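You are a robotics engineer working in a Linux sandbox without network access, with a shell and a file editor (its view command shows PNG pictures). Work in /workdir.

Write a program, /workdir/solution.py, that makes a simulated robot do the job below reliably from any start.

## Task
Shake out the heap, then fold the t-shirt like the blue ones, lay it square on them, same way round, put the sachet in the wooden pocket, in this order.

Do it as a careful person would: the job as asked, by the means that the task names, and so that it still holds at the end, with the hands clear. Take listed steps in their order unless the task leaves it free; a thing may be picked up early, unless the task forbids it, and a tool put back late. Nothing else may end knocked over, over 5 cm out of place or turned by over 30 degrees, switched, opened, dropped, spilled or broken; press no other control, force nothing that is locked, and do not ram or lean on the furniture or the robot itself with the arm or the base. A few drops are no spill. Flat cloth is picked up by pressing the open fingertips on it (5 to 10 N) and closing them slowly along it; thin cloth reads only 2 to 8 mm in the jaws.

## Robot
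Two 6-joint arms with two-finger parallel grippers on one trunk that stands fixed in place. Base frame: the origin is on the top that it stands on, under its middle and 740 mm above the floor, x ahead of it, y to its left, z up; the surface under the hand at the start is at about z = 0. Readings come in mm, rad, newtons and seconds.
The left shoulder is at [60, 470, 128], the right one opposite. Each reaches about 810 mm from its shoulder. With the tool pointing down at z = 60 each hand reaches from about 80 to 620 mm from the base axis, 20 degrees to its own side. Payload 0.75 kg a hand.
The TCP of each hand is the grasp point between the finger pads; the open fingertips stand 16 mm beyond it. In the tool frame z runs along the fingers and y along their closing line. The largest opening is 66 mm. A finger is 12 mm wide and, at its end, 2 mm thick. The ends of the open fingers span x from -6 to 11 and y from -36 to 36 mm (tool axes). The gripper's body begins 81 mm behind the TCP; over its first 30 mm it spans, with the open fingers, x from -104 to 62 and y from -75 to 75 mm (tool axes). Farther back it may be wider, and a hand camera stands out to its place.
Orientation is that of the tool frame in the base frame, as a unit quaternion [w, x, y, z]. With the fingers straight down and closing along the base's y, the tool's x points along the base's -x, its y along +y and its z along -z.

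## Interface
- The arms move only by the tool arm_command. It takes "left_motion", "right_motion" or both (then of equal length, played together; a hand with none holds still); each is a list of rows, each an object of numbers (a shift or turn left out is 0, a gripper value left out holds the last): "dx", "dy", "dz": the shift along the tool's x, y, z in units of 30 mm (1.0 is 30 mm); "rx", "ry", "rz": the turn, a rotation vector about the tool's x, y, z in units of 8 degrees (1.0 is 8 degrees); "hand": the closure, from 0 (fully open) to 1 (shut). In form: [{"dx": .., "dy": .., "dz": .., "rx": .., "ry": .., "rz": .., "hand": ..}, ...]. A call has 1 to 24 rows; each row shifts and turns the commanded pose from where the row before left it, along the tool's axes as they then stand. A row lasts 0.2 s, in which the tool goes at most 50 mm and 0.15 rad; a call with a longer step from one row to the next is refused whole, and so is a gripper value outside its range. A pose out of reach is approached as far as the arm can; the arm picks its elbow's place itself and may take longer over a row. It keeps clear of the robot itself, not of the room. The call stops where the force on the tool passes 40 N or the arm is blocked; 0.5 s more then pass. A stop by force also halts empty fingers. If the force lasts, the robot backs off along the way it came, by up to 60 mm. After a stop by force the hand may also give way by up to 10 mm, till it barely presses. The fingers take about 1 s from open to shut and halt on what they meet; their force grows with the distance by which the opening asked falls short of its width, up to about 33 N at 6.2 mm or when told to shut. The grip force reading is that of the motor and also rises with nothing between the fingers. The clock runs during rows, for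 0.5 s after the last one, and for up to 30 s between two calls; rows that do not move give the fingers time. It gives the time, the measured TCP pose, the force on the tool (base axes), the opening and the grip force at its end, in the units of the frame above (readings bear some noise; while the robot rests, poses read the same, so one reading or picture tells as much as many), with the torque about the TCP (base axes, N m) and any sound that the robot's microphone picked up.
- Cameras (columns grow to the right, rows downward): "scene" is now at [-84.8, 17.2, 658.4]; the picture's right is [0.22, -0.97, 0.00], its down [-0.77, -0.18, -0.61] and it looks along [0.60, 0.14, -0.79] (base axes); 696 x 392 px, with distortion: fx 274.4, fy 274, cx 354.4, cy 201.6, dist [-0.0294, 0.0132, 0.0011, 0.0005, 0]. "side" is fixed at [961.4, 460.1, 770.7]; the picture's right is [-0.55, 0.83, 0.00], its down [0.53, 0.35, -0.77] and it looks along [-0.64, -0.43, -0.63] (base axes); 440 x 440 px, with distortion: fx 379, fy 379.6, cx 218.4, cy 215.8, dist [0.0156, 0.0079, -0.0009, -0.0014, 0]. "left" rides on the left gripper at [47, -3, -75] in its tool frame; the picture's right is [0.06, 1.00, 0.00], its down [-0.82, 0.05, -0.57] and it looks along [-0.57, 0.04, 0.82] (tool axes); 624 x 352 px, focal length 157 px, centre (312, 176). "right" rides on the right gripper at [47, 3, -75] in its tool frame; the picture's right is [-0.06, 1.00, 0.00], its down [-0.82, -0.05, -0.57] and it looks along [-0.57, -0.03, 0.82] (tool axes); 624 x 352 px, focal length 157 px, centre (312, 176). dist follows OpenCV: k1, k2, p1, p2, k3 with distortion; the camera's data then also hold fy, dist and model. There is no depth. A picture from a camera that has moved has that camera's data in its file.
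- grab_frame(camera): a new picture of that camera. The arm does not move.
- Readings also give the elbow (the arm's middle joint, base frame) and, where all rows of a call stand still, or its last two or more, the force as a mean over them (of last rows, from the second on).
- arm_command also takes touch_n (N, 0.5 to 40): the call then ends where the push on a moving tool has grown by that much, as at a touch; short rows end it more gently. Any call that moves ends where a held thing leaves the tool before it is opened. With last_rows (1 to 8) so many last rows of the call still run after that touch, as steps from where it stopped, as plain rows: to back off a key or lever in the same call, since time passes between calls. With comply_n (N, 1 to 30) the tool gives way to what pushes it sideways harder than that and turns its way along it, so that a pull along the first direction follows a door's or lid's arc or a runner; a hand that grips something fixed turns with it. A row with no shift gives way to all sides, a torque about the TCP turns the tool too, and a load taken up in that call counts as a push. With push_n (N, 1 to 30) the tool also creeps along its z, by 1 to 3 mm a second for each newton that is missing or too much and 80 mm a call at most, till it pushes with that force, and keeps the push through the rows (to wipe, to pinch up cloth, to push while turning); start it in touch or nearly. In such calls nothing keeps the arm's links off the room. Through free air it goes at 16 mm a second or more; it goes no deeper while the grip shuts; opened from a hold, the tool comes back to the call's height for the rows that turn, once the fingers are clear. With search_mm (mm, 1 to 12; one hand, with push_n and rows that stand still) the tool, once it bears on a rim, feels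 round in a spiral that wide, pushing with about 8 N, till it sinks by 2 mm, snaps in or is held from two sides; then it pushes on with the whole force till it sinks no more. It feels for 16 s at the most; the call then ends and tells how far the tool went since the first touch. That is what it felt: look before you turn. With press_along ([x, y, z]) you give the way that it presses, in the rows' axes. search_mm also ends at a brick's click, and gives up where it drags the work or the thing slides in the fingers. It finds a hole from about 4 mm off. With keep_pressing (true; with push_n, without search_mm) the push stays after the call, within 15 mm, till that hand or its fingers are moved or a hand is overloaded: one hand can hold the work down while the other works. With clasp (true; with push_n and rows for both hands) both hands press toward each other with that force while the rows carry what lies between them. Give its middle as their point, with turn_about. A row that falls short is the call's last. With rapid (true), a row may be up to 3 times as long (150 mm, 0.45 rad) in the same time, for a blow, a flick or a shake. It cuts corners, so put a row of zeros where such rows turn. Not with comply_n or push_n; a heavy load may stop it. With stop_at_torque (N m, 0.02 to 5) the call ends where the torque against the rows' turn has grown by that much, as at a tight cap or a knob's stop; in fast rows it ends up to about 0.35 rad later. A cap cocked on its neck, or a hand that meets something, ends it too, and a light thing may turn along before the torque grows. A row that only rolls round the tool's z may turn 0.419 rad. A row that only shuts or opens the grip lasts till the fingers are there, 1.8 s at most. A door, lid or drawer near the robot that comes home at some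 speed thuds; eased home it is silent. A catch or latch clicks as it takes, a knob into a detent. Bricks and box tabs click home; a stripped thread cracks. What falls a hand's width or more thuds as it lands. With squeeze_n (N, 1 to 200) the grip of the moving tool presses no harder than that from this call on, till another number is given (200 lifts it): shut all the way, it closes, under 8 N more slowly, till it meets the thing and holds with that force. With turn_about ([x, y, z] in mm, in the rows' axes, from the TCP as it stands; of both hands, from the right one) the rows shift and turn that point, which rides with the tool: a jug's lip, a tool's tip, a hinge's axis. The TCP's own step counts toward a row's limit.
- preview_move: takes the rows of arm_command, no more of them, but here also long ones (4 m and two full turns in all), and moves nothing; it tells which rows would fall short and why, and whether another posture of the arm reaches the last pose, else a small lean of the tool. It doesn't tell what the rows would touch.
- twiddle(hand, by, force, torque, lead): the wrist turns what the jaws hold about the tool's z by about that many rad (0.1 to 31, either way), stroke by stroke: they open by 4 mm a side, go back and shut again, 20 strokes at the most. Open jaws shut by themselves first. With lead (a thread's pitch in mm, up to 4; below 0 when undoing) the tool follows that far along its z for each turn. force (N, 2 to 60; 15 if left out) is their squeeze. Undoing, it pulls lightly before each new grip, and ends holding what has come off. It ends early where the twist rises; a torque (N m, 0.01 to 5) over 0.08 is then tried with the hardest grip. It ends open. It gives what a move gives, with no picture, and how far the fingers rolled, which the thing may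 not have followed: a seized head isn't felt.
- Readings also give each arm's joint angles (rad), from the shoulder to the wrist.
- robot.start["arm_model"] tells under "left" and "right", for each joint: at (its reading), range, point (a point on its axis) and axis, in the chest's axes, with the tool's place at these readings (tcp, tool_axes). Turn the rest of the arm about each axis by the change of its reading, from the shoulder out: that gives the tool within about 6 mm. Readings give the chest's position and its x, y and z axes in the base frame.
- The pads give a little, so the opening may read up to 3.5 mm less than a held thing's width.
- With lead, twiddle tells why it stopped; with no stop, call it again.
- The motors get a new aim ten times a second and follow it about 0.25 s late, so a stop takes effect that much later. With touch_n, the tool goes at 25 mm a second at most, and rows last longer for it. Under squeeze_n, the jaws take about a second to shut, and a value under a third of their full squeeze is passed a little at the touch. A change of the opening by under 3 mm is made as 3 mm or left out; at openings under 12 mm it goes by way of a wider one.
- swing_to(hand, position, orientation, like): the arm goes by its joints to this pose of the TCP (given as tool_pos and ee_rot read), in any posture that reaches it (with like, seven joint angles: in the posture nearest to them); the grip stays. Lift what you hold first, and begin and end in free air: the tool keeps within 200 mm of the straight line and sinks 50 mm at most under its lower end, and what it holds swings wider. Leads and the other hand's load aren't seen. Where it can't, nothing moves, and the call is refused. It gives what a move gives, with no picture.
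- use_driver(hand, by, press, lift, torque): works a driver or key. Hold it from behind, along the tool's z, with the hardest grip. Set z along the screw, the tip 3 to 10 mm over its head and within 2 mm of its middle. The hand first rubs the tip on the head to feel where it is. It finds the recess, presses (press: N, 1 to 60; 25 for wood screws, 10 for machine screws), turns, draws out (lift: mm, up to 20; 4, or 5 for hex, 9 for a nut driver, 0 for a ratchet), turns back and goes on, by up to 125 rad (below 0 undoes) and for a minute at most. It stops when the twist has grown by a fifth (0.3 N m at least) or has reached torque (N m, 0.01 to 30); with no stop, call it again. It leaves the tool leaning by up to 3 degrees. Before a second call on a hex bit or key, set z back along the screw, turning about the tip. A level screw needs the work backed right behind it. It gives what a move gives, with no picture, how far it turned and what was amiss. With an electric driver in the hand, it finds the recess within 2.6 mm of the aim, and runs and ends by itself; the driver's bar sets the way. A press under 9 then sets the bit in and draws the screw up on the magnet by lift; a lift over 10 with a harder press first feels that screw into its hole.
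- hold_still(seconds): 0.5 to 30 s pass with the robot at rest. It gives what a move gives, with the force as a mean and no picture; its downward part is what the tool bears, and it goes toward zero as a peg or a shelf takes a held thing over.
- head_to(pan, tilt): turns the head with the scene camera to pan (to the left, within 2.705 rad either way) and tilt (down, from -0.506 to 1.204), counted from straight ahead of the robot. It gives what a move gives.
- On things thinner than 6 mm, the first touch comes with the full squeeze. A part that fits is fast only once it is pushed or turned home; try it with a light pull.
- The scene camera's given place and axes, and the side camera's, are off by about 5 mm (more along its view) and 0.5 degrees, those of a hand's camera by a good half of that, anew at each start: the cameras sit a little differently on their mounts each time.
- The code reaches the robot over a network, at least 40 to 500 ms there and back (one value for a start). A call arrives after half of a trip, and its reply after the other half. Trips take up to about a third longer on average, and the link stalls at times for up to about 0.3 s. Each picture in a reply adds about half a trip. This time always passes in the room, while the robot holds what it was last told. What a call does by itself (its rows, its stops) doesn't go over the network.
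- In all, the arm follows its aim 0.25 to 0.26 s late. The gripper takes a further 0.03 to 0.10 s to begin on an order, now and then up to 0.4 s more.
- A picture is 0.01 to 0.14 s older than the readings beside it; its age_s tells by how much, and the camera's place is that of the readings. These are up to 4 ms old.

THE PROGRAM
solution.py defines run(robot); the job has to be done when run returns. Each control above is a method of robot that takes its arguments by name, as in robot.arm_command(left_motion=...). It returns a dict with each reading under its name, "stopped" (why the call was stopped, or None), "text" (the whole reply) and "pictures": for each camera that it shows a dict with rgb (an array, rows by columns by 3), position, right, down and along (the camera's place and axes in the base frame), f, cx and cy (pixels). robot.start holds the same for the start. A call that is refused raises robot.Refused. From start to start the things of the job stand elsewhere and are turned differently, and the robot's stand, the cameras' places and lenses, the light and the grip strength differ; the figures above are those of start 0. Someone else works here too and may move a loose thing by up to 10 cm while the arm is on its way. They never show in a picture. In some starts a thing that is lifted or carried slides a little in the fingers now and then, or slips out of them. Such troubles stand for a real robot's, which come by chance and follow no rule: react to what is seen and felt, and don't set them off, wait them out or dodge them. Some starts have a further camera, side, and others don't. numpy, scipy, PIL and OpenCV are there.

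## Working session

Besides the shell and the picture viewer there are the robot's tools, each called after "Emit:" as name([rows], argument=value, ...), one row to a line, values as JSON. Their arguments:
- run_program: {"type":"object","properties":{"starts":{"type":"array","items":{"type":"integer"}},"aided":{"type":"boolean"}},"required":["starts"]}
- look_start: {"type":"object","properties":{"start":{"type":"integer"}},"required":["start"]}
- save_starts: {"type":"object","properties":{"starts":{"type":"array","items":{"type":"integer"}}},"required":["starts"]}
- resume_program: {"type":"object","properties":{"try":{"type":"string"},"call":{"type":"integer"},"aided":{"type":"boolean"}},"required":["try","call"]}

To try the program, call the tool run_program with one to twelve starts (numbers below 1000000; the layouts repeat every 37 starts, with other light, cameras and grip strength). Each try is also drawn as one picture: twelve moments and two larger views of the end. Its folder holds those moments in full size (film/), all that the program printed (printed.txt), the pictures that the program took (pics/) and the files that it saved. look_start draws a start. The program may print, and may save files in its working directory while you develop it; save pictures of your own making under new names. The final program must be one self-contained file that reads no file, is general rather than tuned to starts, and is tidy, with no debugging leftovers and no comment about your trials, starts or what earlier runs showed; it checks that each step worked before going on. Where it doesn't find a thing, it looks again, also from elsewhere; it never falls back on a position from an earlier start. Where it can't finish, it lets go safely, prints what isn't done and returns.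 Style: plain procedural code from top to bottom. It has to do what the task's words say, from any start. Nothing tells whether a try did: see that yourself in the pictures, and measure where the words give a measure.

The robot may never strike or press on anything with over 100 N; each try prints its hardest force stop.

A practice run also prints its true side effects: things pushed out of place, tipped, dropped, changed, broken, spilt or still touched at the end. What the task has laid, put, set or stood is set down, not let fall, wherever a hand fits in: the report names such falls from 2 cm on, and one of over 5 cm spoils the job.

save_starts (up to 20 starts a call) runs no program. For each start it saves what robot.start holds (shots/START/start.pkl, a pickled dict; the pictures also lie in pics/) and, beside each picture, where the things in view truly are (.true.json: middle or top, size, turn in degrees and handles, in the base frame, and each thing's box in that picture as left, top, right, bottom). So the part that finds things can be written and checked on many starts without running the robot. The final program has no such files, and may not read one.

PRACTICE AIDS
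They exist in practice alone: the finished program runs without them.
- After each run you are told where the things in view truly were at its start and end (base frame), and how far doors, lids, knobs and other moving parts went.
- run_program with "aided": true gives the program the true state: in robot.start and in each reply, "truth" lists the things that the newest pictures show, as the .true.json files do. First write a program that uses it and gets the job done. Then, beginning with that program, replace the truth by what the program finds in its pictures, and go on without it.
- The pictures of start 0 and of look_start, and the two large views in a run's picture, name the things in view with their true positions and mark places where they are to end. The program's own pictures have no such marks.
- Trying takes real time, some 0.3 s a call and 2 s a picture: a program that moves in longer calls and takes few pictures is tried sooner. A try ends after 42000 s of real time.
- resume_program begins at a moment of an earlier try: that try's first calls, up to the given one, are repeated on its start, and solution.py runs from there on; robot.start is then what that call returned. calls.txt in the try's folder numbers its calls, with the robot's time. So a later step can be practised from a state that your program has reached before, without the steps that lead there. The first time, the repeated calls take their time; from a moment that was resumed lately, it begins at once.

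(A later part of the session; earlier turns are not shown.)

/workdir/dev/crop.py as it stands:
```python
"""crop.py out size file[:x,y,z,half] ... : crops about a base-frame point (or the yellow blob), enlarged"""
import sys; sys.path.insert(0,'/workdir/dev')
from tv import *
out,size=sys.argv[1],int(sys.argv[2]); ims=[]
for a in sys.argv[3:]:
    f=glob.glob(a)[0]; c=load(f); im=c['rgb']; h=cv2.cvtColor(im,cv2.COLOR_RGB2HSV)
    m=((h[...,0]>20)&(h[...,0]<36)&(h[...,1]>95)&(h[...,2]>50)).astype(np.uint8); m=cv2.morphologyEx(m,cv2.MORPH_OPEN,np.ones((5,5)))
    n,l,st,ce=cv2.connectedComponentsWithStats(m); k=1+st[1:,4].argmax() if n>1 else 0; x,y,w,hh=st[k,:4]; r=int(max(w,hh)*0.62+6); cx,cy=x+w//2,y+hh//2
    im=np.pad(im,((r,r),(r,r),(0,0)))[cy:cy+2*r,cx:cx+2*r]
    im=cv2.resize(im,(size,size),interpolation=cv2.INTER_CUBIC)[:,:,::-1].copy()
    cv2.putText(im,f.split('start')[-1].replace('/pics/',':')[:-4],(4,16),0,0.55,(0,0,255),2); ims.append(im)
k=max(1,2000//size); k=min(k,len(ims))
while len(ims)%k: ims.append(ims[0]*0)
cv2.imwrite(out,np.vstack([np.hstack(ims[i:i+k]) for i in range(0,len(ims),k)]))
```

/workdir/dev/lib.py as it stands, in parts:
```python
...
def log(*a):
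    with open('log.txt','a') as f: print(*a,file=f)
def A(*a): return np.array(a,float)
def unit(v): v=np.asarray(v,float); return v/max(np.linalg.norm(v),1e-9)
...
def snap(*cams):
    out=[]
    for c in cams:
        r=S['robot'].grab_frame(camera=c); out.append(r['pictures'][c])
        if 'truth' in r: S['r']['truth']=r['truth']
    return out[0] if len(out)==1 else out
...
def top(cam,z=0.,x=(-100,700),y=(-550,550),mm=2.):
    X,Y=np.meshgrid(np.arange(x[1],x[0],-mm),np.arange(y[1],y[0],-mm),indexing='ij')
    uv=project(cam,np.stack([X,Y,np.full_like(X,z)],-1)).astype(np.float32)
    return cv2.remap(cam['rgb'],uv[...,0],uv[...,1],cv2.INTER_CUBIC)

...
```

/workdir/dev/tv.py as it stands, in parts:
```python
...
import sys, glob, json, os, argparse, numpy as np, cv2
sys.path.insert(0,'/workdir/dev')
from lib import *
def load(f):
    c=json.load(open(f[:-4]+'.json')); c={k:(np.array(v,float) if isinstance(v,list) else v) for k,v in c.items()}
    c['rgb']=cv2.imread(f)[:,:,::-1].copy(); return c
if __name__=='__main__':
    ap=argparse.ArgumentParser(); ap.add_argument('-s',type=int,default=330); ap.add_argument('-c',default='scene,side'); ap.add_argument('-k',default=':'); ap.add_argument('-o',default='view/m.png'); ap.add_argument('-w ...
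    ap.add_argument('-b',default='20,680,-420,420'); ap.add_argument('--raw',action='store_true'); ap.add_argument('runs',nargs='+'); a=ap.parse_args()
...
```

```bash
cd /workdir && for s in 32 21 4 5; do echo "=== $s"; grep -vE "^\[(down|shaken|laid)|match|truth|^state|^place" runs/013_start$s/log.txt | cut -c1-200 | grep -vE "^    [lr] p=.* g=0\.[0-9]$" | cut -c1-170; done
```

```text
=== 32
layout 32 {'g6': 'side', 'b6': 28, 's2': 'hem'}
   true board [287.0, 387.0, 8.0] -1.0
[pinch] t=11.8 stop=None
    l p=[397.3 123.8  17. ] err=[ 0.1 -7.2 12.9] ang=[-1.4 -0.9  0.1] F=[-3.4, 0.4, 10.1] w=2.2 g=24.2
    r p=[481.2 -75.9  24.1] err=[1.6 6.  8.2] ang=[ 1.  -0.8  0.2] F=[-0.1, 2.1, 5.6] w=2.5 g=24.2
   half 185 pull 0.5
   half 203 pull 5.6
   side, edge [np.float64(1.0), np.float64(-3.0)]
   side, edge [np.float64(4.0), np.float64(2.0)]
    r p=[ 482.7 -189.    23.1] err=[ 3.4  2.3 11.4] ang=[ 0.6 -0.6 -0.1] F=[0.7, -0.9, 12.2] w=27.0 g=1.2
[pinch] t=34.0 stop=None
    l p=[466.1  97.2  14.9] err=[ 6.6 -3.9 10.5] ang=[-1.6 -0.9  0.3] F=[7.7, -4.8, 10.4] w=1.9 g=23.8
    r p=[ 475.4 -190.3   23.4] err=[5.2 1.3 5.7] ang=[ 0.6 -0.4 -0.4] F=[6.9, 3.1, 8.5] w=1.9 g=24.9
   half 144.4563806095866
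    l p=[444.6 103.2 542.5] err=[-4.3  3.1  3.1] ang=[-0.3 -0.2 -0.1] F=[-4.2, 3.1, -7.1] w=1.6 g=24.2
    r p=[ 442.  -211.3  539.3] err=[-3.4 -3.3 -0.6] ang=[0.5 0.  0.4] F=[-4.6, -0.7, -5.7] w=1.9 g=23.9
    l p=[141.3  92.2  26.3] err=[ 2.3 -1.4  5.8] ang=[-0.8 -0.8  0. ] F=[0.2, -0.1, 2.3] w=1.6 g=24.2
    r p=[ 142.  -201.7   25.4] err=[5.  1.9 4.9] ang=[ 1.  -0.7 -0.3] F=[0.4, -0.3, 2.8] w=1.9 g=24.1
== fold_corners 48.0
side left 60 153
side right 60 153
   side, edge [None, np.float64(0.0)]
   side, edge [None, np.float64(0.0)]
[pinch] t=55.4 stop=None
    l p=[201.9  92.7  14.9] err=[2.6 0.5 6.5] ang=[-0.8 -0.7  0. ] F=[-1.1, 5.3, 5.2] w=0.0 g=19.1
    r p=[ 187.3 -193.2   18.8] err=[4.  0.1 7.5] ang=[ 1.1 -1.   0.1] F=[-1.1, -6.3, 12.6] w=2.2 g=24.7
   MISSED
[failed] t=55.4 stop=None
    l p=[201.9  92.7  14.9] err=[2.6 0.5 6.5] ang=[-0.8 -0.7  0. ] F=[-1.1, 5.3, 5.2] w=0.0 g=19.1
    r p=[ 187.3 -193.2   18.8] err=[4.  0.1 7.5] ang=[ 1.1 -1.   0.1] F=[-1.1, -6.3, 12.6] w=2.2 g=24.7
== fold_sleeves 58.6
side left 311 233
side right 330 175
   side, edge [None, None]
   side, edge [None, None]
[pinch] t=65.9 stop=None
    l p=[451.8 178.3  16.1] err=[ 2.6 -0.2 10.3] ang=[-0.9 -0.6  0.2] F=[-5.1, 4.9, 6.1] w=1.9 g=24.0
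    r p=[ 466.3 -212.5   20.7] err=[ 3.5 -0.6 10.7] ang=[ 1.1 -0.8 -0.3] F=[-5.0, -5.0, 8.8] w=2.2 g=23.8
   fold left L 117 beyond the line [] move 16
   fold right L 59 beyond the line [np.float64(14.0)] move 28.0
== hem 83.0
strip [(20, 115, 117), (80, 114, 112), (140, 110, 109), (200, 107, 107), (260, 102, 104), (320, 103, 103), (380, 103, 99)] ext [  -9. -117.] [428. 115.]
   side, edge [None, np.float64(-2.0)]
   side, edge [None, np.float64(1.0)]
[pinch] t=90.3 stop=None
    l p=[140.5  39.7  16.9] err=[-1.2 -3.4  9.4] ang=[-1.5 -0.8 -0.3] F=[-3.0, 2.6, 7.8] w=2.8 g=23.5
    r p=[ 143.3 -124.1   25.9] err=[0.8 2.6 5.5] ang=[ 1.1 -0.9 -0.1] F=[-2.9, -2.2, 5.9] w=2.2 g=23.7
   hem fold at 189 line 204 move 29
work pose (np.float64(36.26277675276019), array([180., 250., -10.]), array([705.74559055, 650.21166933]))
== slide 99.8
   board [286.2 379.   -0.7] by hand [286.2 394.   -3.7]
[wall] t=106.3 stop=None
    l p=[285.9 453.7  26.9] err=[ 0.2 -3.1  0.6] ang=[-0.7 -0.4 -0.5] F=[2.5, -0.6, 5.0] w=6.2 g=23.7
[slid] t=109.3 stop=None
    l p=[186.7 331.6  29.6] err=[-2.7  4.1 -2.7] ang=[0.2 0.3 1. ] F=[0.3, 1.5, -6.0] w=6.2 g=24.0
   at [178.87207407 260.84498725  -6.66036608] goal [180. 250. -10.] torque [0.13, -0.22, 0.28]
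   true board [177.0, 267.0, 11.0] -7.0
[slid] t=111.1 stop=None
    l p=[191.7 320.5  32.2] err=[-2.4  4.3 -0.1] ang=[-0.1  0.   1.4] F=[-2.2, 4.1, -2.6] w=6.2 g=24.4
   at [180.95390397 250.85218921 -10.19958278] goal [180. 250. -10.] torque [0.24, -0.14, 0.23]
   true board [178.0, 256.0, 14.0] -10.0
== lay 114.7 [353.23147511 217.13385928  -9.76752374] {'name': 'folded blue t-shirt', 'centre': [353.0, 223.0, 39.0], 'size': [189.0, 229.0, 21.0], 'yaw': 81.0, 'tilt': 0
packet left length 219 half 110
packet right length 221 half 110
   side, edge [None, None]
   side, edge [None, None]
[pinch] t=122.6 stop=None
    l p=[374.5  43.8  18.4] err=[ 2.3 -0.1 11.6] ang=[-1.2 -0.5  0.1] F=[-4.2, 6.2, 6.4] w=4.3 g=24.4
    r p=[ 367.7 -127.3   26.1] err=[4.1 0.7 9.3] ang=[ 0.9 -0.8 -0.3] F=[-4.0, -5.1, 6.2] w=7.8 g=16.5
    l p=[453.7 292.6  89.2] err=[-6.1 -0.6  1.5] ang=[-0.2  0.4 -0.2] F=[-4.8, 1.8, 0.5] w=4.3 g=23.6
    r p=[418.5 126.9  89.9] err=[-1.8  3.3  5.5] ang=[-0.  -0.1  0.3] F=[-4.6, -4.9, 1.5] w=7.1 g=15.0
   on pile {'collar': np.float64(-125.7), 'far': np.float64(118.8), 'near_v': np.float64(-31.9), 'far_v': np.float64(2.5), 'width': np.float64(238.0)}
    l p=[454.3 290.5  88.9] err=[-5.1 -0.2  1.2] ang=[-0.3  0.4 -0.2] F=[-4.4, 1.6, 1.1] w=4.3 g=23.8
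    r p=[417.6 123.6  89.6] err=[-2.5  2.1  4.9] ang=[0.1 0.1 0.4] F=[-6.3, -8.2, 0.3] w=7.1 g=14.6
   on pile {'collar': np.float64(-123.3), 'far': np.float64(119.5), 'near_v': np.float64(-12.5), 'far_v': np.float64(0.1), 'width': np.float64(224.7)}
    l p=[454.3 291.3  89. ] err=[-5.1  0.8  1.3] ang=[-0.3  0.5 -0.1] F=[-5.4, 1.8, -0.5] w=4.3 g=24.2
    r p=[419.2 123.4  88.1] err=[-0.9  2.   3.4] ang=[ 0.1 -0.2  0.4] F=[-7.2, -8.5, -0.1] w=6.5 g=14.3
   on pile {'collar': np.float64(-134.8), 'far': np.float64(115.0), 'near_v': np.float64(-11.8), 'far_v': np.float64(3.0), 'width': np.float64(224.2)}
[set] t=147.2 stop=None
    l p=[475.7 284.2  75.8] err=[-4.8  0.3  1.1] ang=[-0.3  0.5 -0.1] F=[-5.7, 1.3, 0.8] w=4.3 g=23.8
    r p=[437.8 120.7  84.4] err=[-3.   6.2 13. ] ang=[ 0.7 -0.3  0.3] F=[-0.4, 0.4, 5.7] w=6.8 g=13.6
   on pile {'collar': np.float64(-111.4), 'far': np.float64(128.7), 'near_v': np.float64(-10.5), 'far_v': np.float64(-0.5), 'width': np.float64(225.5)}
=== 21
layout 21 {'g6': 'side', 'cu': 100, 'b3': 22, 'b4': 20}
   true board [212.0, 385.0, 8.0] -20.0
[pinch] t=13.3 stop=None
    l p=[287.  149.8  21.3] err=[ 3.6 -6.7 12.6] ang=[-1.6 -0.8  0.1] F=[0.7, 0.4, 9.7] w=3.2 g=23.9
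    r p=[392.  -47.7  20.1] err=[ 0.7  5.4 14.5] ang=[ 1.5 -0.6 -0.4] F=[-2.0, -0.9, 8.7] w=2.7 g=24.2
   half 185 pull -2.4
   half 203 pull 6.8
   side, edge [None, np.float64(3.0)]
   side, edge [np.float64(0.0), None]
[pinch] t=41.4 stop=None
    l p=[459.9  97.   18.8] err=[ 5.1  1.1 13.2] ang=[-1.2 -1.2  0.1] F=[-5.1, 7.6, 7.9] w=2.4 g=23.4
    r p=[ 465.8 -181.    17.9] err=[ 3.4 -0.7 12.8] ang=[ 1.  -1.1 -0.4] F=[-4.4, -4.9, 10.5] w=2.7 g=17.3
   half 140.15570091916405
    l p=[448.1  95.9 540. ] err=[1.2 0.1 0.6] ang=[-0.3  0.1 -0. ] F=[-5.8, 4.5, -9.6] w=2.4 g=23.7
    r p=[ 442.2 -206.1  540.6] err=[-3.3 -2.3  0.7] ang=[0.5 0.3 0.2] F=[-4.0, -1.8, -4.8] w=2.4 g=16.4
    l p=[138.4  83.4  28.1] err=[ 1.4 -1.8  7.1] ang=[-0.8 -0.9 -0.1] F=[0.4, -1.8, 2.1] w=2.4 g=23.8
    r p=[ 139.1 -189.6   27.8] err=[2.1 5.6 6.8] ang=[ 0.7 -0.6 -0.1] F=[-0.1, -0.4, 2.3] w=2.4 g=16.2
== fold_corners 60.2
side left 100 155
side right 100 154
   side, edge [None, np.float64(0.0)]
   side, edge [None, np.float64(1.0)]
[pinch] t=68.5 stop=None
    l p=[248.7  84.2  19.2] err=[ 2.9 -0.3 11.3] ang=[-1.4 -0.8 -0.1] F=[-2.1, 6.6, 9.5] w=2.2 g=24.2
    r p=[ 216.7 -193.5   18.6] err=[1.9 0.7 7.8] ang=[ 0.8 -0.6 -0.2] F=[-0.5, -4.9, 5.5] w=2.2 g=24.0
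   fold left L 40 beyond the line [np.float64(15.0)] move 30.0
   fold right L 40 beyond the line [np.float64(10.0)] move 20.0
== fold_sleeves 89.5
side left 285 180
side right 285 186
   side, edge [None, np.float64(-5.0)]
   side, edge [None, None]
[pinch] t=98.3 stop=None
    l p=[416.1  82.9  19.1] err=[ 3.6  1.4 13. ] ang=[-0.7 -1.  -0.1] F=[-5.3, 7.4, 7.7] w=1.9 g=24.1
    r p=[ 401.4 -238.7   17.7] err=[ 1.9 -0.3  9.7] ang=[ 1.2 -0.6 -0.3] F=[-4.6, -5.6, 8.9] w=2.2 g=24.1
   fold left L 54 beyond the line [] move 16
   fold right L 65 beyond the line [np.float64(15.0)] move 30.0
== hem 115.5
strip [(20, 94, 94), (80, 95, 95), (140, 96, 96), (200, 97, 98), (260, 98, 97), (320, 95, 94), (380, 77, 82)] ext [-15. -99.] [402.  98.]
   side, edge [None, np.float64(0.0)]
   side, edge [None, np.float64(2.0)]
[pinch] t=124.0 stop=None
    l p=[132.8  31.9  24.4] err=[-3.8 -4.4 13.7] ang=[-1.7 -0.9 -0.1] F=[-4.2, 5.3, 10.4] w=2.7 g=23.9
    r p=[ 123.3 -128.3   22.9] err=[-1.1  1.8  6.7] ang=[ 0.9 -0.5 -0.1] F=[-3.4, -0.9, 5.6] w=2.4 g=23.4
   hem fold at 169 line 178 move 17
work pose (np.float64(18.536310259333668), array([180., 230., -10.]), array([689.04787557, 630.64581167]))
== slide 133.3
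   board [213.3 395.9 -19.1] by hand [210.3 383.9 -17.6]
[wall] t=139.7 stop=None
    l p=[225.1 442.9  25. ] err=[ 1.2 -2.5  0.6] ang=[-0.9 -0.7 -0. ] F=[-0.3, 1.0, 3.9] w=5.7 g=23.7
[slid] t=142.8 stop=None
    l p=[179.5 286.6  30.6] err=[-1.6  5.3  0.2] ang=[-0.2  0.   1.2] F=[-2.6, 5.1, -2.4] w=5.7 g=23.9
   at [179.83766878 233.11541362  -7.47481556] goal [180. 230. -10.] torque [0.15, 0.04, 0.3]
   true board [178.0, 225.0, 13.0] -8.0
== lay 147.3 [356.41387045 207.78894635  -7.58207382] {'name': 'folded blue t-shirt', 'centre': [353.0, 196.0, 39.0], 'size': [189.0, 229.0, 21.0], 'yaw': 82.0, 'tilt': 0
packet left length 213 half 99
packet right length 203 half 96
   side, edge [None, None]
   side, edge [None, None]
[pinch] t=155.9 stop=None
    l p=[323.4  25.6  24.1] err=[ 5.5 -1.  14.2] ang=[-1.2 -1.2  0. ] F=[-3.8, 7.8, 9.4] w=3.8 g=23.9
    r p=[ 334.6 -146.6   21.7] err=[ 3.3  1.  10.7] ang=[ 1.2 -0.6 -0.4] F=[-4.7, -5.0, 9.9] w=3.0 g=23.6
    l p=[439.4 276.7  88.7] err=[-5.6 -0.7  1. ] ang=[-0.3  0.4 -0.2] F=[-5.7, 2.3, -0.1] w=3.8 g=23.8
    r p=[418.8  94.9  89.9] err=[-5.8  1.1  4.2] ang=[-0.3  0.3  0. ] F=[-6.7, -8.3, 0.3] w=2.7 g=24.0
   on pile {'collar': np.float64(-134.5), 'far': np.float64(87.8), 'near_v': np.float64(-25.6), 'far_v': np.float64(0.7), 'width': np.float64(226.1)}
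    l p=[439.7 278.1  89. ] err=[-5.2  1.4  1.3] ang=[-0.4  0.4 -0.2] F=[-6.3, 1.1, 0.3] w=3.8 g=23.8
    r p=[420.1  91.6  90. ] err=[-4.5 -1.5  4.3] ang=[-0.4  0.3 -0.1] F=[-5.3, -6.4, 0.9] w=2.7 g=23.8
   on pile {'collar': np.float64(-138.9), 'far': np.float64(105.9), 'near_v': np.float64(-8.6), 'far_v': np.float64(-1.4), 'width': np.float64(238.1)}
    l p=[440.1 278.4  89.8] err=[-5.   0.3  2.1] ang=[-0.4  0.4 -0.2] F=[-5.4, 0.9, -0.5] w=3.8 g=23.7
    r p=[420.2  94.1  89.5] err=[-4.5 -0.4  3.8] ang=[0.1 0.2 0.2] F=[-6.9, -7.6, -0.8] w=2.7 g=24.5
   on pile {'collar': np.float64(-137.9), 'far': np.float64(102.7), 'near_v': np.float64(-8.2), 'far_v': np.float64(3.2), 'width': np.float64(235.5)}
[set] t=180.9 stop=None
    l p=[464.8 270.3  78.9] err=[-4.7 -1.3  4.2] ang=[-0.8 -0.1 -0.1] F=[-8.4, 3.4, 3.9] w=3.8 g=24.1
    r p=[442.8  89.6  80.4] err=[-5.9  1.9  8. ] ang=[0.2 0.2 0.3] F=[-6.3, -5.2, 1.8] w=2.7 g=24.3
   on pile {'collar': np.float64(-111.2), 'far': np.float64(127.7), 'near_v': np.float64(-11.0), 'far_v': np.float64(2.8), 'width': np.float64(247.2)}
=== 4
layout 4 {'g6': 'side', 'cu': 22}
   true board [261.0, 345.0, 8.0] -4.0
[pinch] t=15.9 stop=None
    l p=[179.3  82.3  20.2] err=[-1.3 -7.2 12.8] ang=[-1.8 -0.6 -0.3] F=[-5.6, 0.6, 14.4] w=3.8 g=8.1
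    r p=[365.1 -31.6  22.3] err=[ 2.5  4.2 13.3] ang=[ 1.2 -1.   0.2] F=[0.0, 1.0, 9.1] w=2.3 g=31.8
   half 185 pull -3.1
   half 203 pull 7.0
   side, edge [None, None]
   side, edge [None, None]
[pinch] t=43.4 stop=None
    l p=[471.5  73.5  17.7] err=[ 4.3  1.3 13.1] ang=[-1.  -0.7  0.2] F=[-8.1, 8.2, 8.0] w=6.1 g=5.7
    r p=[ 463.8 -194.9   17.9] err=[ 3.6 -1.2 12.1] ang=[ 0.9 -0.8 -0.1] F=[-4.5, -4.8, 9.2] w=3.4 g=7.0
   half 135.01482745486223
    l p=[452.7  95.3 544.2] err=[-4.1  4.6  5.3] ang=[-0.   0.2  0.2] F=[-5.5, 6.1, -8.5] w=5.7 g=4.5
    r p=[ 446.  -201.3  539.6] err=[-5.5 -2.6 -0.3] ang=[ 0.1  0.1 -0.1] F=[-3.4, -2.8, -6.5] w=3.4 g=6.6
    l p=[150.7  77.1  28.4] err=[ 3.7 -2.9  7.4] ang=[-0.6 -0.7  0.3] F=[0.6, -1.7, 1.9] w=5.3 g=4.0
    r p=[ 145.5 -185.7   27.3] err=[2.5 4.3 6.3] ang=[ 1.  -0.7 -0.1] F=[-0.6, 0.8, 2.4] w=3.4 g=7.4
== fold_corners 57.3
side left 22 157
side right 22 161
   side, edge [None, None]
   side, edge [None, None]
[pinch] t=70.1 stop=None
    l p=[167.8  85.8  18.9] err=[ 4.4 -0.1  9.6] ang=[-0.8 -0.8  0.4] F=[-0.8, 6.7, 8.4] w=2.3 g=32.0
    r p=[ 156.6 -190.9   19.4] err=[2.4 0.5 7.9] ang=[ 1.3 -1.   0.1] F=[-1.4, -7.6, 13.1] w=5.3 g=6.5
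   fold left L 46 beyond the line [np.float64(7.0)] move 14.0
   fold right L 50 beyond the line [np.float64(-5.0)] move -10.0
== fold_sleeves 85.2
side left 285 205
side right 285 239
   side, edge [None, None]
   side, edge [None, None]
[pinch] t=92.7 stop=None
    l p=[427.  131.8  17.7] err=[ 3.2  1.9 11.9] ang=[-0.9 -1.   0.1] F=[-4.4, 6.9, 9.2] w=1.5 g=32.2
    r p=[ 417.5 -280.6   17.7] err=[ 1.7 -0.7  9.8] ang=[ 1.  -1.  -0.1] F=[-2.9, -4.0, 8.2] w=0.0 g=25.2
   MISSED
[failed] t=92.7 stop=None
    l p=[427.  131.8  17.7] err=[ 3.2  1.9 11.9] ang=[-0.9 -1.   0.1] F=[-4.4, 6.9, 9.2] w=1.5 g=32.2
    r p=[ 417.5 -280.6   17.7] err=[ 1.7 -0.7  9.8] ang=[ 1.  -1.  -0.1] F=[-2.9, -4.0, 8.2] w=0.0 g=25.2
== hem 96.1
strip [(20, 97, 85), (80, 107, 106), (140, 120, 123), (200, 197, 178), (260, 234, 219), (320, 184, 189), (380, 105, 69)] ext [ -23. -226.] [393. 235.]
   side, edge [None, np.float64(0.0)]
   side, edge [None, np.float64(1.0)]
[pinch] t=108.1 stop=None
    l p=[127.7  21.9  25.1] err=[-1.5 -2.3 10.4] ang=[-1.2 -0.7 -0.1] F=[-3.9, 3.2, 7.6] w=3.0 g=7.2
    r p=[ 141.2 -105.5   27. ] err=[-0.9  5.3  9.7] ang=[ 1.7 -0.9 -0.1] F=[-3.3, -0.2, 7.4] w=3.8 g=31.9
   hem fold at 168 line 169 move 2
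work pose (np.float64(188.1052241464369), array([220., 310.,  -5.]), array([803.07083739, 720.76961435]))
== slide 116.4
   board [252.7 344.4  -4.6] by hand [266.2 345.9  -3.1]
[wall] t=122.2 stop=None
    l p=[267.6 405.2  27.7] err=[ 2.3 -2.4  3.6] ang=[-0.8 -0.9 -0.1] F=[1.3, -1.1, 4.0] w=5.7 g=31.5
[slid] t=123.6 stop=None
    l p=[234.9 373.5  28. ] err=[ 1.9  0.3 -2.1] ang=[-0.3  0.1  1.3] F=[5.3, -1.6, -4.3] w=5.7 g=32.2
   at [221.11379358 310.99958386  -2.39855906] goal [220. 310.  -5.] torque [0.23, -0.26, 0.27]
   true board [230.0, 313.0, 8.0] -2.0
== lay 127.6 [397.52978501 302.06695782  -2.60082379] {'name': 'folded blue t-shirt', 'centre': [407.0, 302.0, 39.0], 'size': [189.0, 229.0, 21.0], 'yaw': 88.0, 'tilt': 0
packet left length 202 half 201
packet right length 194 half 184
   side, edge [None, None]
   side, edge [None, None]
[pinch] t=135.3 stop=None
    l p=[348.  122.7  17.1] err=[2.9 1.7 8.4] ang=[-1.  -0.8  0.3] F=[-3.5, 5.1, 6.5] w=1.1 g=32.0
    r p=[ 330.5 -237.8   17.9] err=[0.1 0.2 5.9] ang=[ 0.6 -0.3 -0. ] F=[-4.3, -3.1, 4.2] w=1.5 g=32.1
    l p=[496.7 481.9  87.1] err=[-3.5 -0.  -0.6] ang=[-1.1  0.5  0.2] F=[-6.3, -0.8, -1.2] w=1.1 g=31.8
    r p=[478.6 114.6  89.5] err=[-0.1  0.7  6.5] ang=[-0.3  0.1 -0.2] F=[-2.8, -2.2, 0.4] w=1.5 g=32.2
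   on pile {'collar': np.float64(-61.7), 'far': np.float64(68.2), 'near_v': np.float64(-26.2), 'far_v': np.float64(-12.1), 'width': np.float64(319.6)}
    l p=[449.1 496.4  86.3] err=[-4.9  0.3 -1.4] ang=[-1.1  0.4  0.3] F=[-6.1, -0.4, -0.3] w=1.1 g=32.0
    r p=[431.8 132.1  91.6] err=[-1.6  3.6  7.9] ang=[ 0.2 -0.4  0. ] F=[1.9, 2.7, 1.9] w=1.5 g=32.3
   on pile {'collar': np.float64(-161.8), 'far': np.float64(-16.9), 'near_v': np.float64(-5.4), 'far_v': np.float64(-29.9), 'width': np.float64(439.2)}
[set] t=153.2 stop=None
    l p=[476.7 516.   72.5] err=[-3.4 -3.9 -2.2] ang=[-1.2  0.   0.3] F=[-5.0, -1.2, -1.3] w=1.1 g=31.8
    r p=[456.8 150.2  69.8] err=[-1.6 -0.6  1.1] ang=[-0.8  0.3  0.2] F=[-7.4, -8.3, 0.9] w=1.5 g=31.9
   on pile {'collar': np.float64(-156.6), 'far': np.float64(14.1), 'near_v': np.float64(1.1), 'far_v': np.float64(3.2), 'width': np.float64(437.8)}
=== 5
layout 5 {'first': 'sleeve', 'b6': 34, 'n2': 2}
   true board [395.0, 301.0, 8.0] 12.0
[pinch] t=12.6 stop=None
    l p=[389.9 113.6  20.3] err=[ 3.4 -3.6 11.7] ang=[-1.2 -0.7  0.2] F=[-0.9, 0.4, 9.8] w=2.9 g=30.6
    r p=[552.7 -25.7  21.9] err=[2.8 0.1 7.7] ang=[-0.3 -0.9 -0.2] F=[-6.9, -5.1, 7.9] w=2.3 g=31.0
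   half 185 pull 2.4
   half 203 pull 7.3
   side, edge [None, None]
   side, edge [None, None]
[pinch] t=39.9 stop=None
    l p=[464.7  77.3  16.8] err=[ 4.4  0.5 11.2] ang=[-0.7 -0.8  0.3] F=[-4.9, 6.6, 6.3] w=2.3 g=31.4
    r p=[ 468.1 -190.2   17.4] err=[ 2.5 -6.1 -1. ] ang=[-0.9 -0.5  0.1] F=[-4.7, -3.2, 2.9] w=2.5 g=30.9
   half 132.63009649833145
    l p=[451.6  90.6 539.1] err=[-1.3  2.2  0.2] ang=[-0.1  0.1 -0. ] F=[-4.2, 5.3, -8.6] w=2.3 g=31.1
    r p=[ 447.7 -191.4  537.6] err=[-3.8  4.9 -2.3] ang=[-1.  -0.2 -0. ] F=[-4.0, -1.8, -6.3] w=2.3 g=31.4
    l p=[147.6  76.   27.5] err=[ 4.6 -1.6  6.5] ang=[-0.5 -0.7  0.1] F=[-0.2, -1.0, 2.4] w=2.3 g=30.6
    r p=[ 148.  -190.1   19.5] err=[ 5.  -2.5 -1.5] ang=[-0.6 -1.3  0.2] F=[0.9, 0.7, 3.7] w=2.3 g=31.4
   side, edge [np.float64(6.0), np.float64(3.0)]
   side, edge [np.float64(6.0), np.float64(4.0)]
[pinch] t=63.3 stop=None
    l p=[138.6  89.7  19. ] err=[ 3.7 -0.1  9.7] ang=[-0.9 -0.7  0.1] F=[0.5, 6.9, 11.7] w=2.6 g=31.0
    r p=[ 137.4 -186.    16.8] err=[ 4.7 -5.  -2.7] ang=[-0.7 -1.   0.1] F=[-0.1, -5.1, 6.9] w=2.9 g=31.6
   half 137.54242170134336
    l p=[453.7  96.1 540.6] err=[-3.   2.9  1.7] ang=[-0.1 -0.  -0.2] F=[-5.4, 4.9, -7.6] w=2.3 g=31.3
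    r p=[ 451.4 -196.6  534.5] err=[-2.   4.5 -5.4] ang=[-1.2 -0.3  0.2] F=[-3.9, -1.6, -6.1] w=2.6 g=31.4
    l p=[149.6  80.2  29. ] err=[ 2.6 -2.3  8. ] ang=[-0.8 -0.6 -0.3] F=[0.1, -1.6, 2.9] w=2.3 g=30.9
    r p=[ 151.3 -194.5   20.5] err=[ 6.3 -2.  -0.5] ang=[-0.5 -1.   0.1] F=[0.0, 0.0, 2.7] w=2.5 g=30.8
== fold_sleeves 78.9
side left 285 199
side right 285 198
   side, edge [None, np.float64(-4.0)]
   side, edge [None, np.float64(2.0)]
[pinch] t=87.0 stop=None
    l p=[431.2 112.   17.7] err=[ 3.3  2.2 11.5] ang=[-0.7 -0.6  0.3] F=[-5.2, 7.6, 6.4] w=2.2 g=31.0
    r p=[ 408.  -251.9   17.9] err=[ 3.1 -5.8  2.8] ang=[-0.8 -1.1  0.1] F=[-5.1, -3.8, 7.4] w=2.0 g=31.4
   fold left L 79 beyond the line [] move 16
   fold right L 84 beyond the line [np.float64(16.0)] move 32.0
== fold_corners 104.6
side left 60 150
   side, edge [None, None]
[pinch] t=112.3 stop=None
    l p=[208.8  71.2  17.6] err=[4.4 1.3 9.2] ang=[-0.8 -0.7  0.1] F=[-1.0, 6.8, 8.4] w=2.3 g=30.9
   fold left L 39 beyond the line [np.float64(9.0)] move 18.0
== hem 118.9
strip [(20, 95, 103), (80, 101, 101), (140, 103, 99), (200, 99, 96), (260, 95, 93), (320, 92, 93), (380, 84, 79)] ext [ -11. -103.] [401. 103.]
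   side, edge [None, np.float64(-2.0)]
   side, edge [None, np.float64(-1.0)]
[pinch] t=127.2 stop=None
    l p=[151.9   6.7  21.9] err=[-0.7 -2.6 10.7] ang=[-1.4 -0.4  0.1] F=[-3.8, 2.8, 7.7] w=0.0 g=22.1
    r p=[ 143.8 -135.9   22.2] err=[ 0.7 -0.9  1.7] ang=[ 0.2 -1.3  0.2] F=[-3.7, -4.0, 12.0] w=2.0 g=31.0
   MISSED
[failed] t=127.2 stop=None
    l p=[151.9   6.7  21.9] err=[-0.7 -2.6 10.7] ang=[-1.4 -0.4  0.1] F=[-3.8, 2.8, 7.7] w=0.0 g=22.1
    r p=[ 143.8 -135.9   22.2] err=[ 0.7 -0.9  1.7] ang=[ 0.2 -1.3  0.2] F=[-3.7, -4.0, 12.0] w=2.0 g=31.0
```

```bash
cd /workdir && ls runs/013_start32/pics/*.png | xargs -n1 basename | tr '\n' ' '; python3 dev/crop.py view/a.png 490 runs/013_start32/pics/0{35,65,75,78}_scene.png $(ls runs/013_start32/pics/*_side.png | tail -n +3) $(ls runs/013_start32/pics/*_scene.png | tail -3) $(ls runs/013_start32/pics/*_left.png | tail -1)
```

```text
000_left.png 000_right.png 000_scene.png 000_side.png 003_scene.png 005_left.png 006_right.png 019_scene.png 020_side.png 022_left.png 023_right.png 031_side.png 035_scene.png 036_side.png 038_left.png 039_right.png 045_scene.png 046_side.png 048_left.png 049_right.png 056_left.png 062_right.png 065_scene.png 066_side.png 068_left.png 069_right.png 075_scene.png 078_scene.png 079_side.png 081_left.png 086_scene.png 088_scene.png 091_scene.png 093_left.png 094_right.png 100_side.png 104_scene.png 105_side.png 109_scene.png 112_scene.png 115_scene.png 116_side.png 118_left.png 
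```

View /workdir/view/a.png

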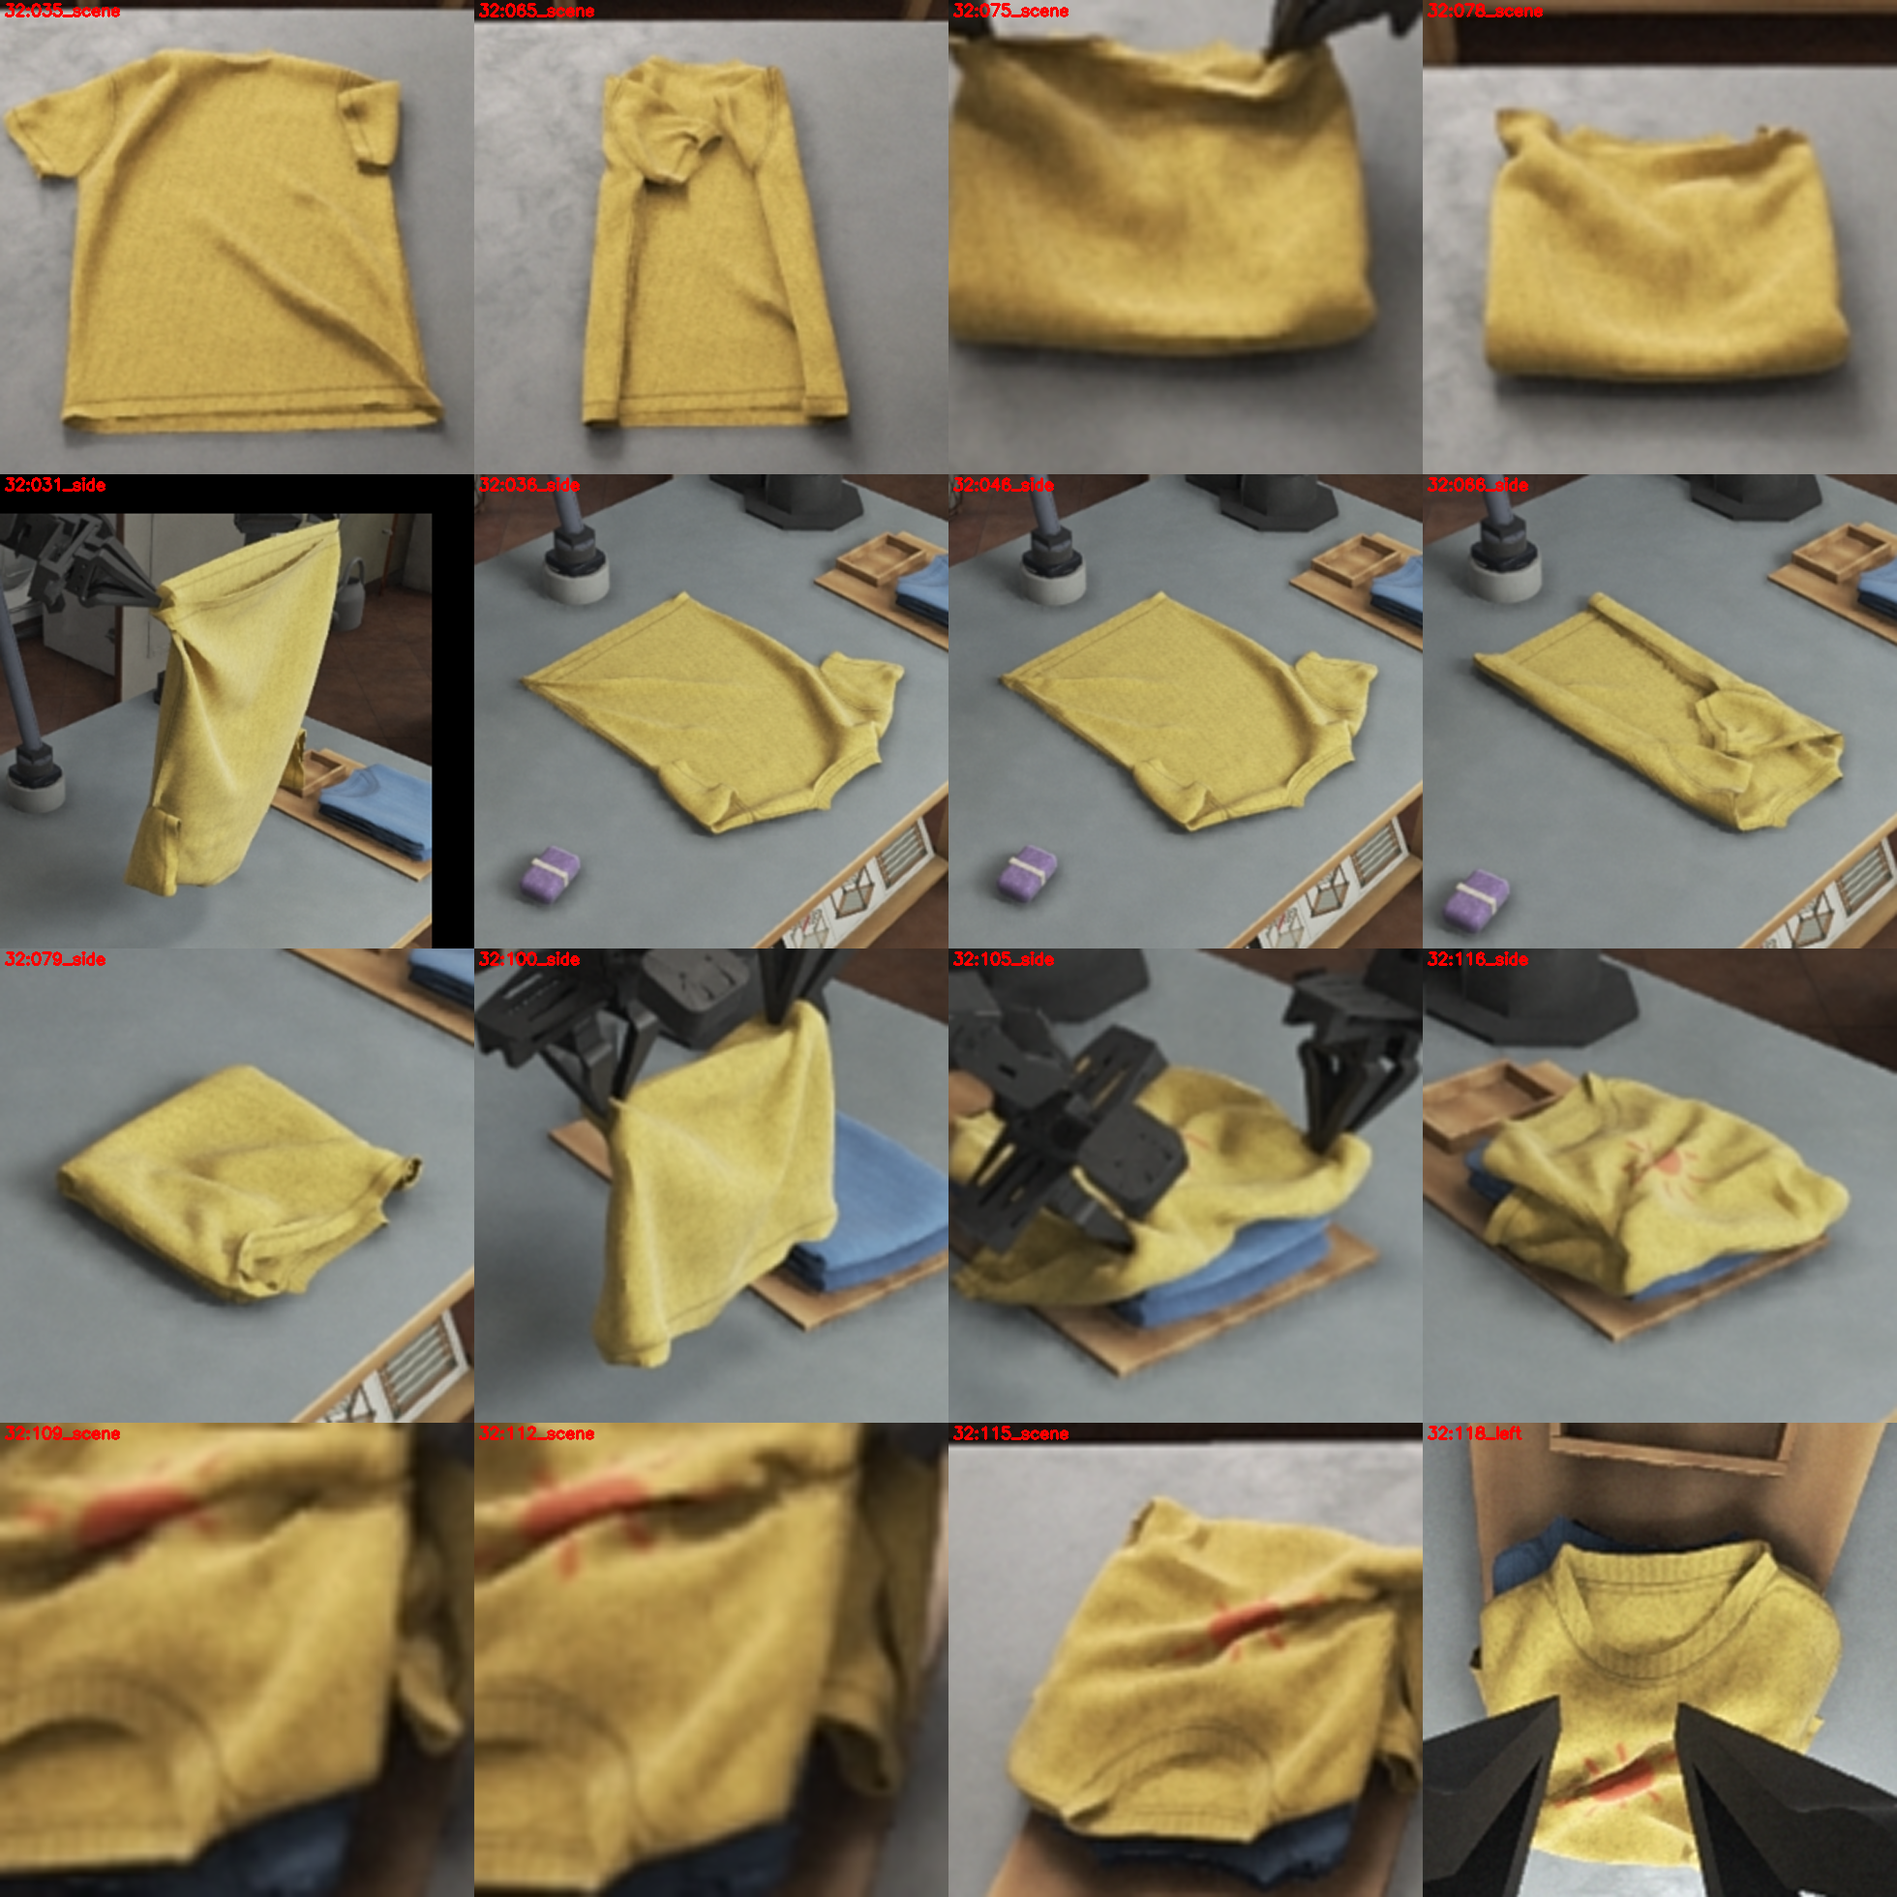

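```bash
cd /workdir && cat > dev/pin.py <<'EOF'
"""pin.py runs.. : plan view of the hand picture before each pinch, with the fingertips at [down] (green) and [pinch] (red)"""
import sys,glob,re; sys.path.insert(0,'/workdir/dev')
from tv import *
ims=[]; only=[a for a in sys.argv[1:] if not a.startswith('runs')]
for r in [a for a in sys.argv[1:] if a.startswith('runs')]:
    L=open(r+'/log.txt').read().splitlines(); calls=[l.split() for l in open(r+'/calls.txt') if l[0].isdigit()]
    pics=sorted(f for f in glob.glob(r+'/pics/*.png') if '/000_' not in f); gt=[float(c[1]) for c in calls if c[3]=='grab_frame']
    def rows(i):
        o={}
        for l in L[i+1:i+3]:
            m=re.match(r'    ([lr]) p=\[([^\]]*)\] err=\[([^\]]*)\].*F=\[([^\]]*)\] w=([\d.]+) g=([\d.-]+)',l)
            if not m: break
            o[m[1]]=(A(*map(float,m[2].split())),float(m[4].split(',')[2]),float(m[5]),float(m[6]))
        return o
    for i,l in enumerate(L):
        if l.startswith('[down]'):
            t=float(re.search(r't=([\d.]+)',l)[1]); d=rows(i); j=next(k for k in range(i,len(L)) if L[k].startswith('[pinch]')); p=rows(j)
            for h in d:
                f=[f for f,tt in zip(pics,gt) if tt<t and f.endswith({'l':'left.png','r':'right.png'}[h])][-1]; c=load(f)
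                if 'miss' in only and p[h][2]>1.7: continue
                y=unit(c['right']*0.998+c['down']*0.05*(1 if h=='l' else -1)+c['along']*0.04*(1 if h=='l' else -1)); z=unit(-0.57*c['down']+0.82*c['along'])
                m=d[h][0]+16*z; im=top(c,4,(m[0]-50,m[0]+50),(m[1]-50,m[1]+50),0.625)[:160,:160,::-1].copy(); px=lambda q:(int((m[1]+50-q[1])/0.625),int((m[0]+50-q[0])/0.625)); x=np.cross(y,z)
                for s in(-1,1): q=m+s*y*d[h][2]/2; cv2.line(im,px(q-6*x),px(q+8*x),(0,255,0),1)
                cv2.circle(im,px(p[h][0]+16*z),2,(0,0,255),-1)
                cv2.putText(im,f"{r.split('start')[-1]}{h} t{t:.0f} w{p[h][2]}",(2,12),0,0.45,(0,0,255) if p[h][2]<1 else (255,0,0),1); cv2.putText(im,f"z{m[2]:.0f}>{(p[h][0]+16*z)[2]:.0f} F{p[h][1]:.0f} g{p[h][3]:.0f}",(2,154),0,0.42,(255,0,0),1); ims.append(im)
k=12
while len(ims)%k: ims.append(ims[0]*0)
cv2.imwrite('view/m.png',np.vstack([np.hstack(ims[i:i+k]) for i in range(0,len(ims),k)]))
EOF
python3 dev/pin.py runs/013*; grep -B8 -A3 "left the tool" runs/013_start27/log.txt | cut -c1-170 | head -30;  grep -A2 -E "^\[(down|pinch)\] t=(1[0-9])\." runs/013_start17/log.txt | cut -c1-170
```

```text
   side, edge [None, np.float64(0.0)]
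[down] t=67.7 stop=None
    l p=[152.6  96.8  18.4] err=[ 4.4 -0.4  4.5] ang=[-0.5 -0.9 -0.3] F=[1.0, -0.6, 2.6] w=22.3 g=0.1
    r p=[ 138.4 -194.1   19.7] err=[ 6.1 -0.5  4.5] ang=[-0.  -1.1 -0.1] F=[1.2, -2.7, 15.3] w=24.6 g=0.2
[pinch] t=70.1 stop=None
    l p=[152.9  89.1  16.9] err=[5.  0.3 7.6] ang=[-1.2 -1.  -0.3] F=[-1.2, 6.6, 11.0] w=1.9 g=32.8
    r p=[ 137.  -191.1   20. ] err=[ 4.5 -5.8 -1.2] ang=[-0.5 -1.1 -0.1] F=[-0.4, -4.8, 7.7] w=1.5 g=32.3
   fold left L 42 beyond the line [np.float64(10.0)] move 20.0
   STOPPED stopped in row 5 (right hand): the held thing left the tool; the commanded pose is now the measured one []
[failed] t=80.9 stop=stopped in row 5 (right hand): the held thing left the tool; the commanded pose is now the measured one
    l p=[196.  426.1 277.6] err=[ 1.   3.8 -2.4] ang=[-0.1  0.1  0.1] F=[-0.5, 1.4, -0.7] w=22.1 g=0.0
    r p=[ 140.4 -175.5   40.5] err=[0. 0. 0.] ang=[0. 0. 0.] F=[-0.5, 1.2, 0.3] w=0.0 g=25.9
   truth {'centre': [318.0, -61.0, 5.0], 'corners': [[99.0, 28.0, 2.0], [117.0, -205.0, 3.0], [527.0, -111.0, 2.0], [406.0, 181.0, 6.0]], 'top_z': 30.0, 'own_corners': [[
[down] t=11.8 stop=None
    l p=[316.5 161.4  20.7] err=[ 1.8 -3.8  8.5] ang=[-0.7 -0.6  0.1] F=[0.6, -1.9, 3.3] w=36.0 g=0.5
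    r p=[345.9 -62.4  21.2] err=[ 3.1  1.3 10.3] ang=[ 0.6 -0.5 -0.1] F=[-2.2, -3.6, 14.0] w=35.8 g=0.1
[pinch] t=14.6 stop=None
    l p=[317.7 159.8  19.3] err=[ 3.  -5.4 11.2] ang=[-1.2 -1.   0.3] F=[-0.2, -0.7, 9.2] w=3.2 g=24.1
    r p=[345.4 -63.9  20.3] err=[ 2.6 -0.2  3.4] ang=[ 0.6 -0.1 -0.3] F=[1.0, 1.5, 1.6] w=0.0 g=18.8
```

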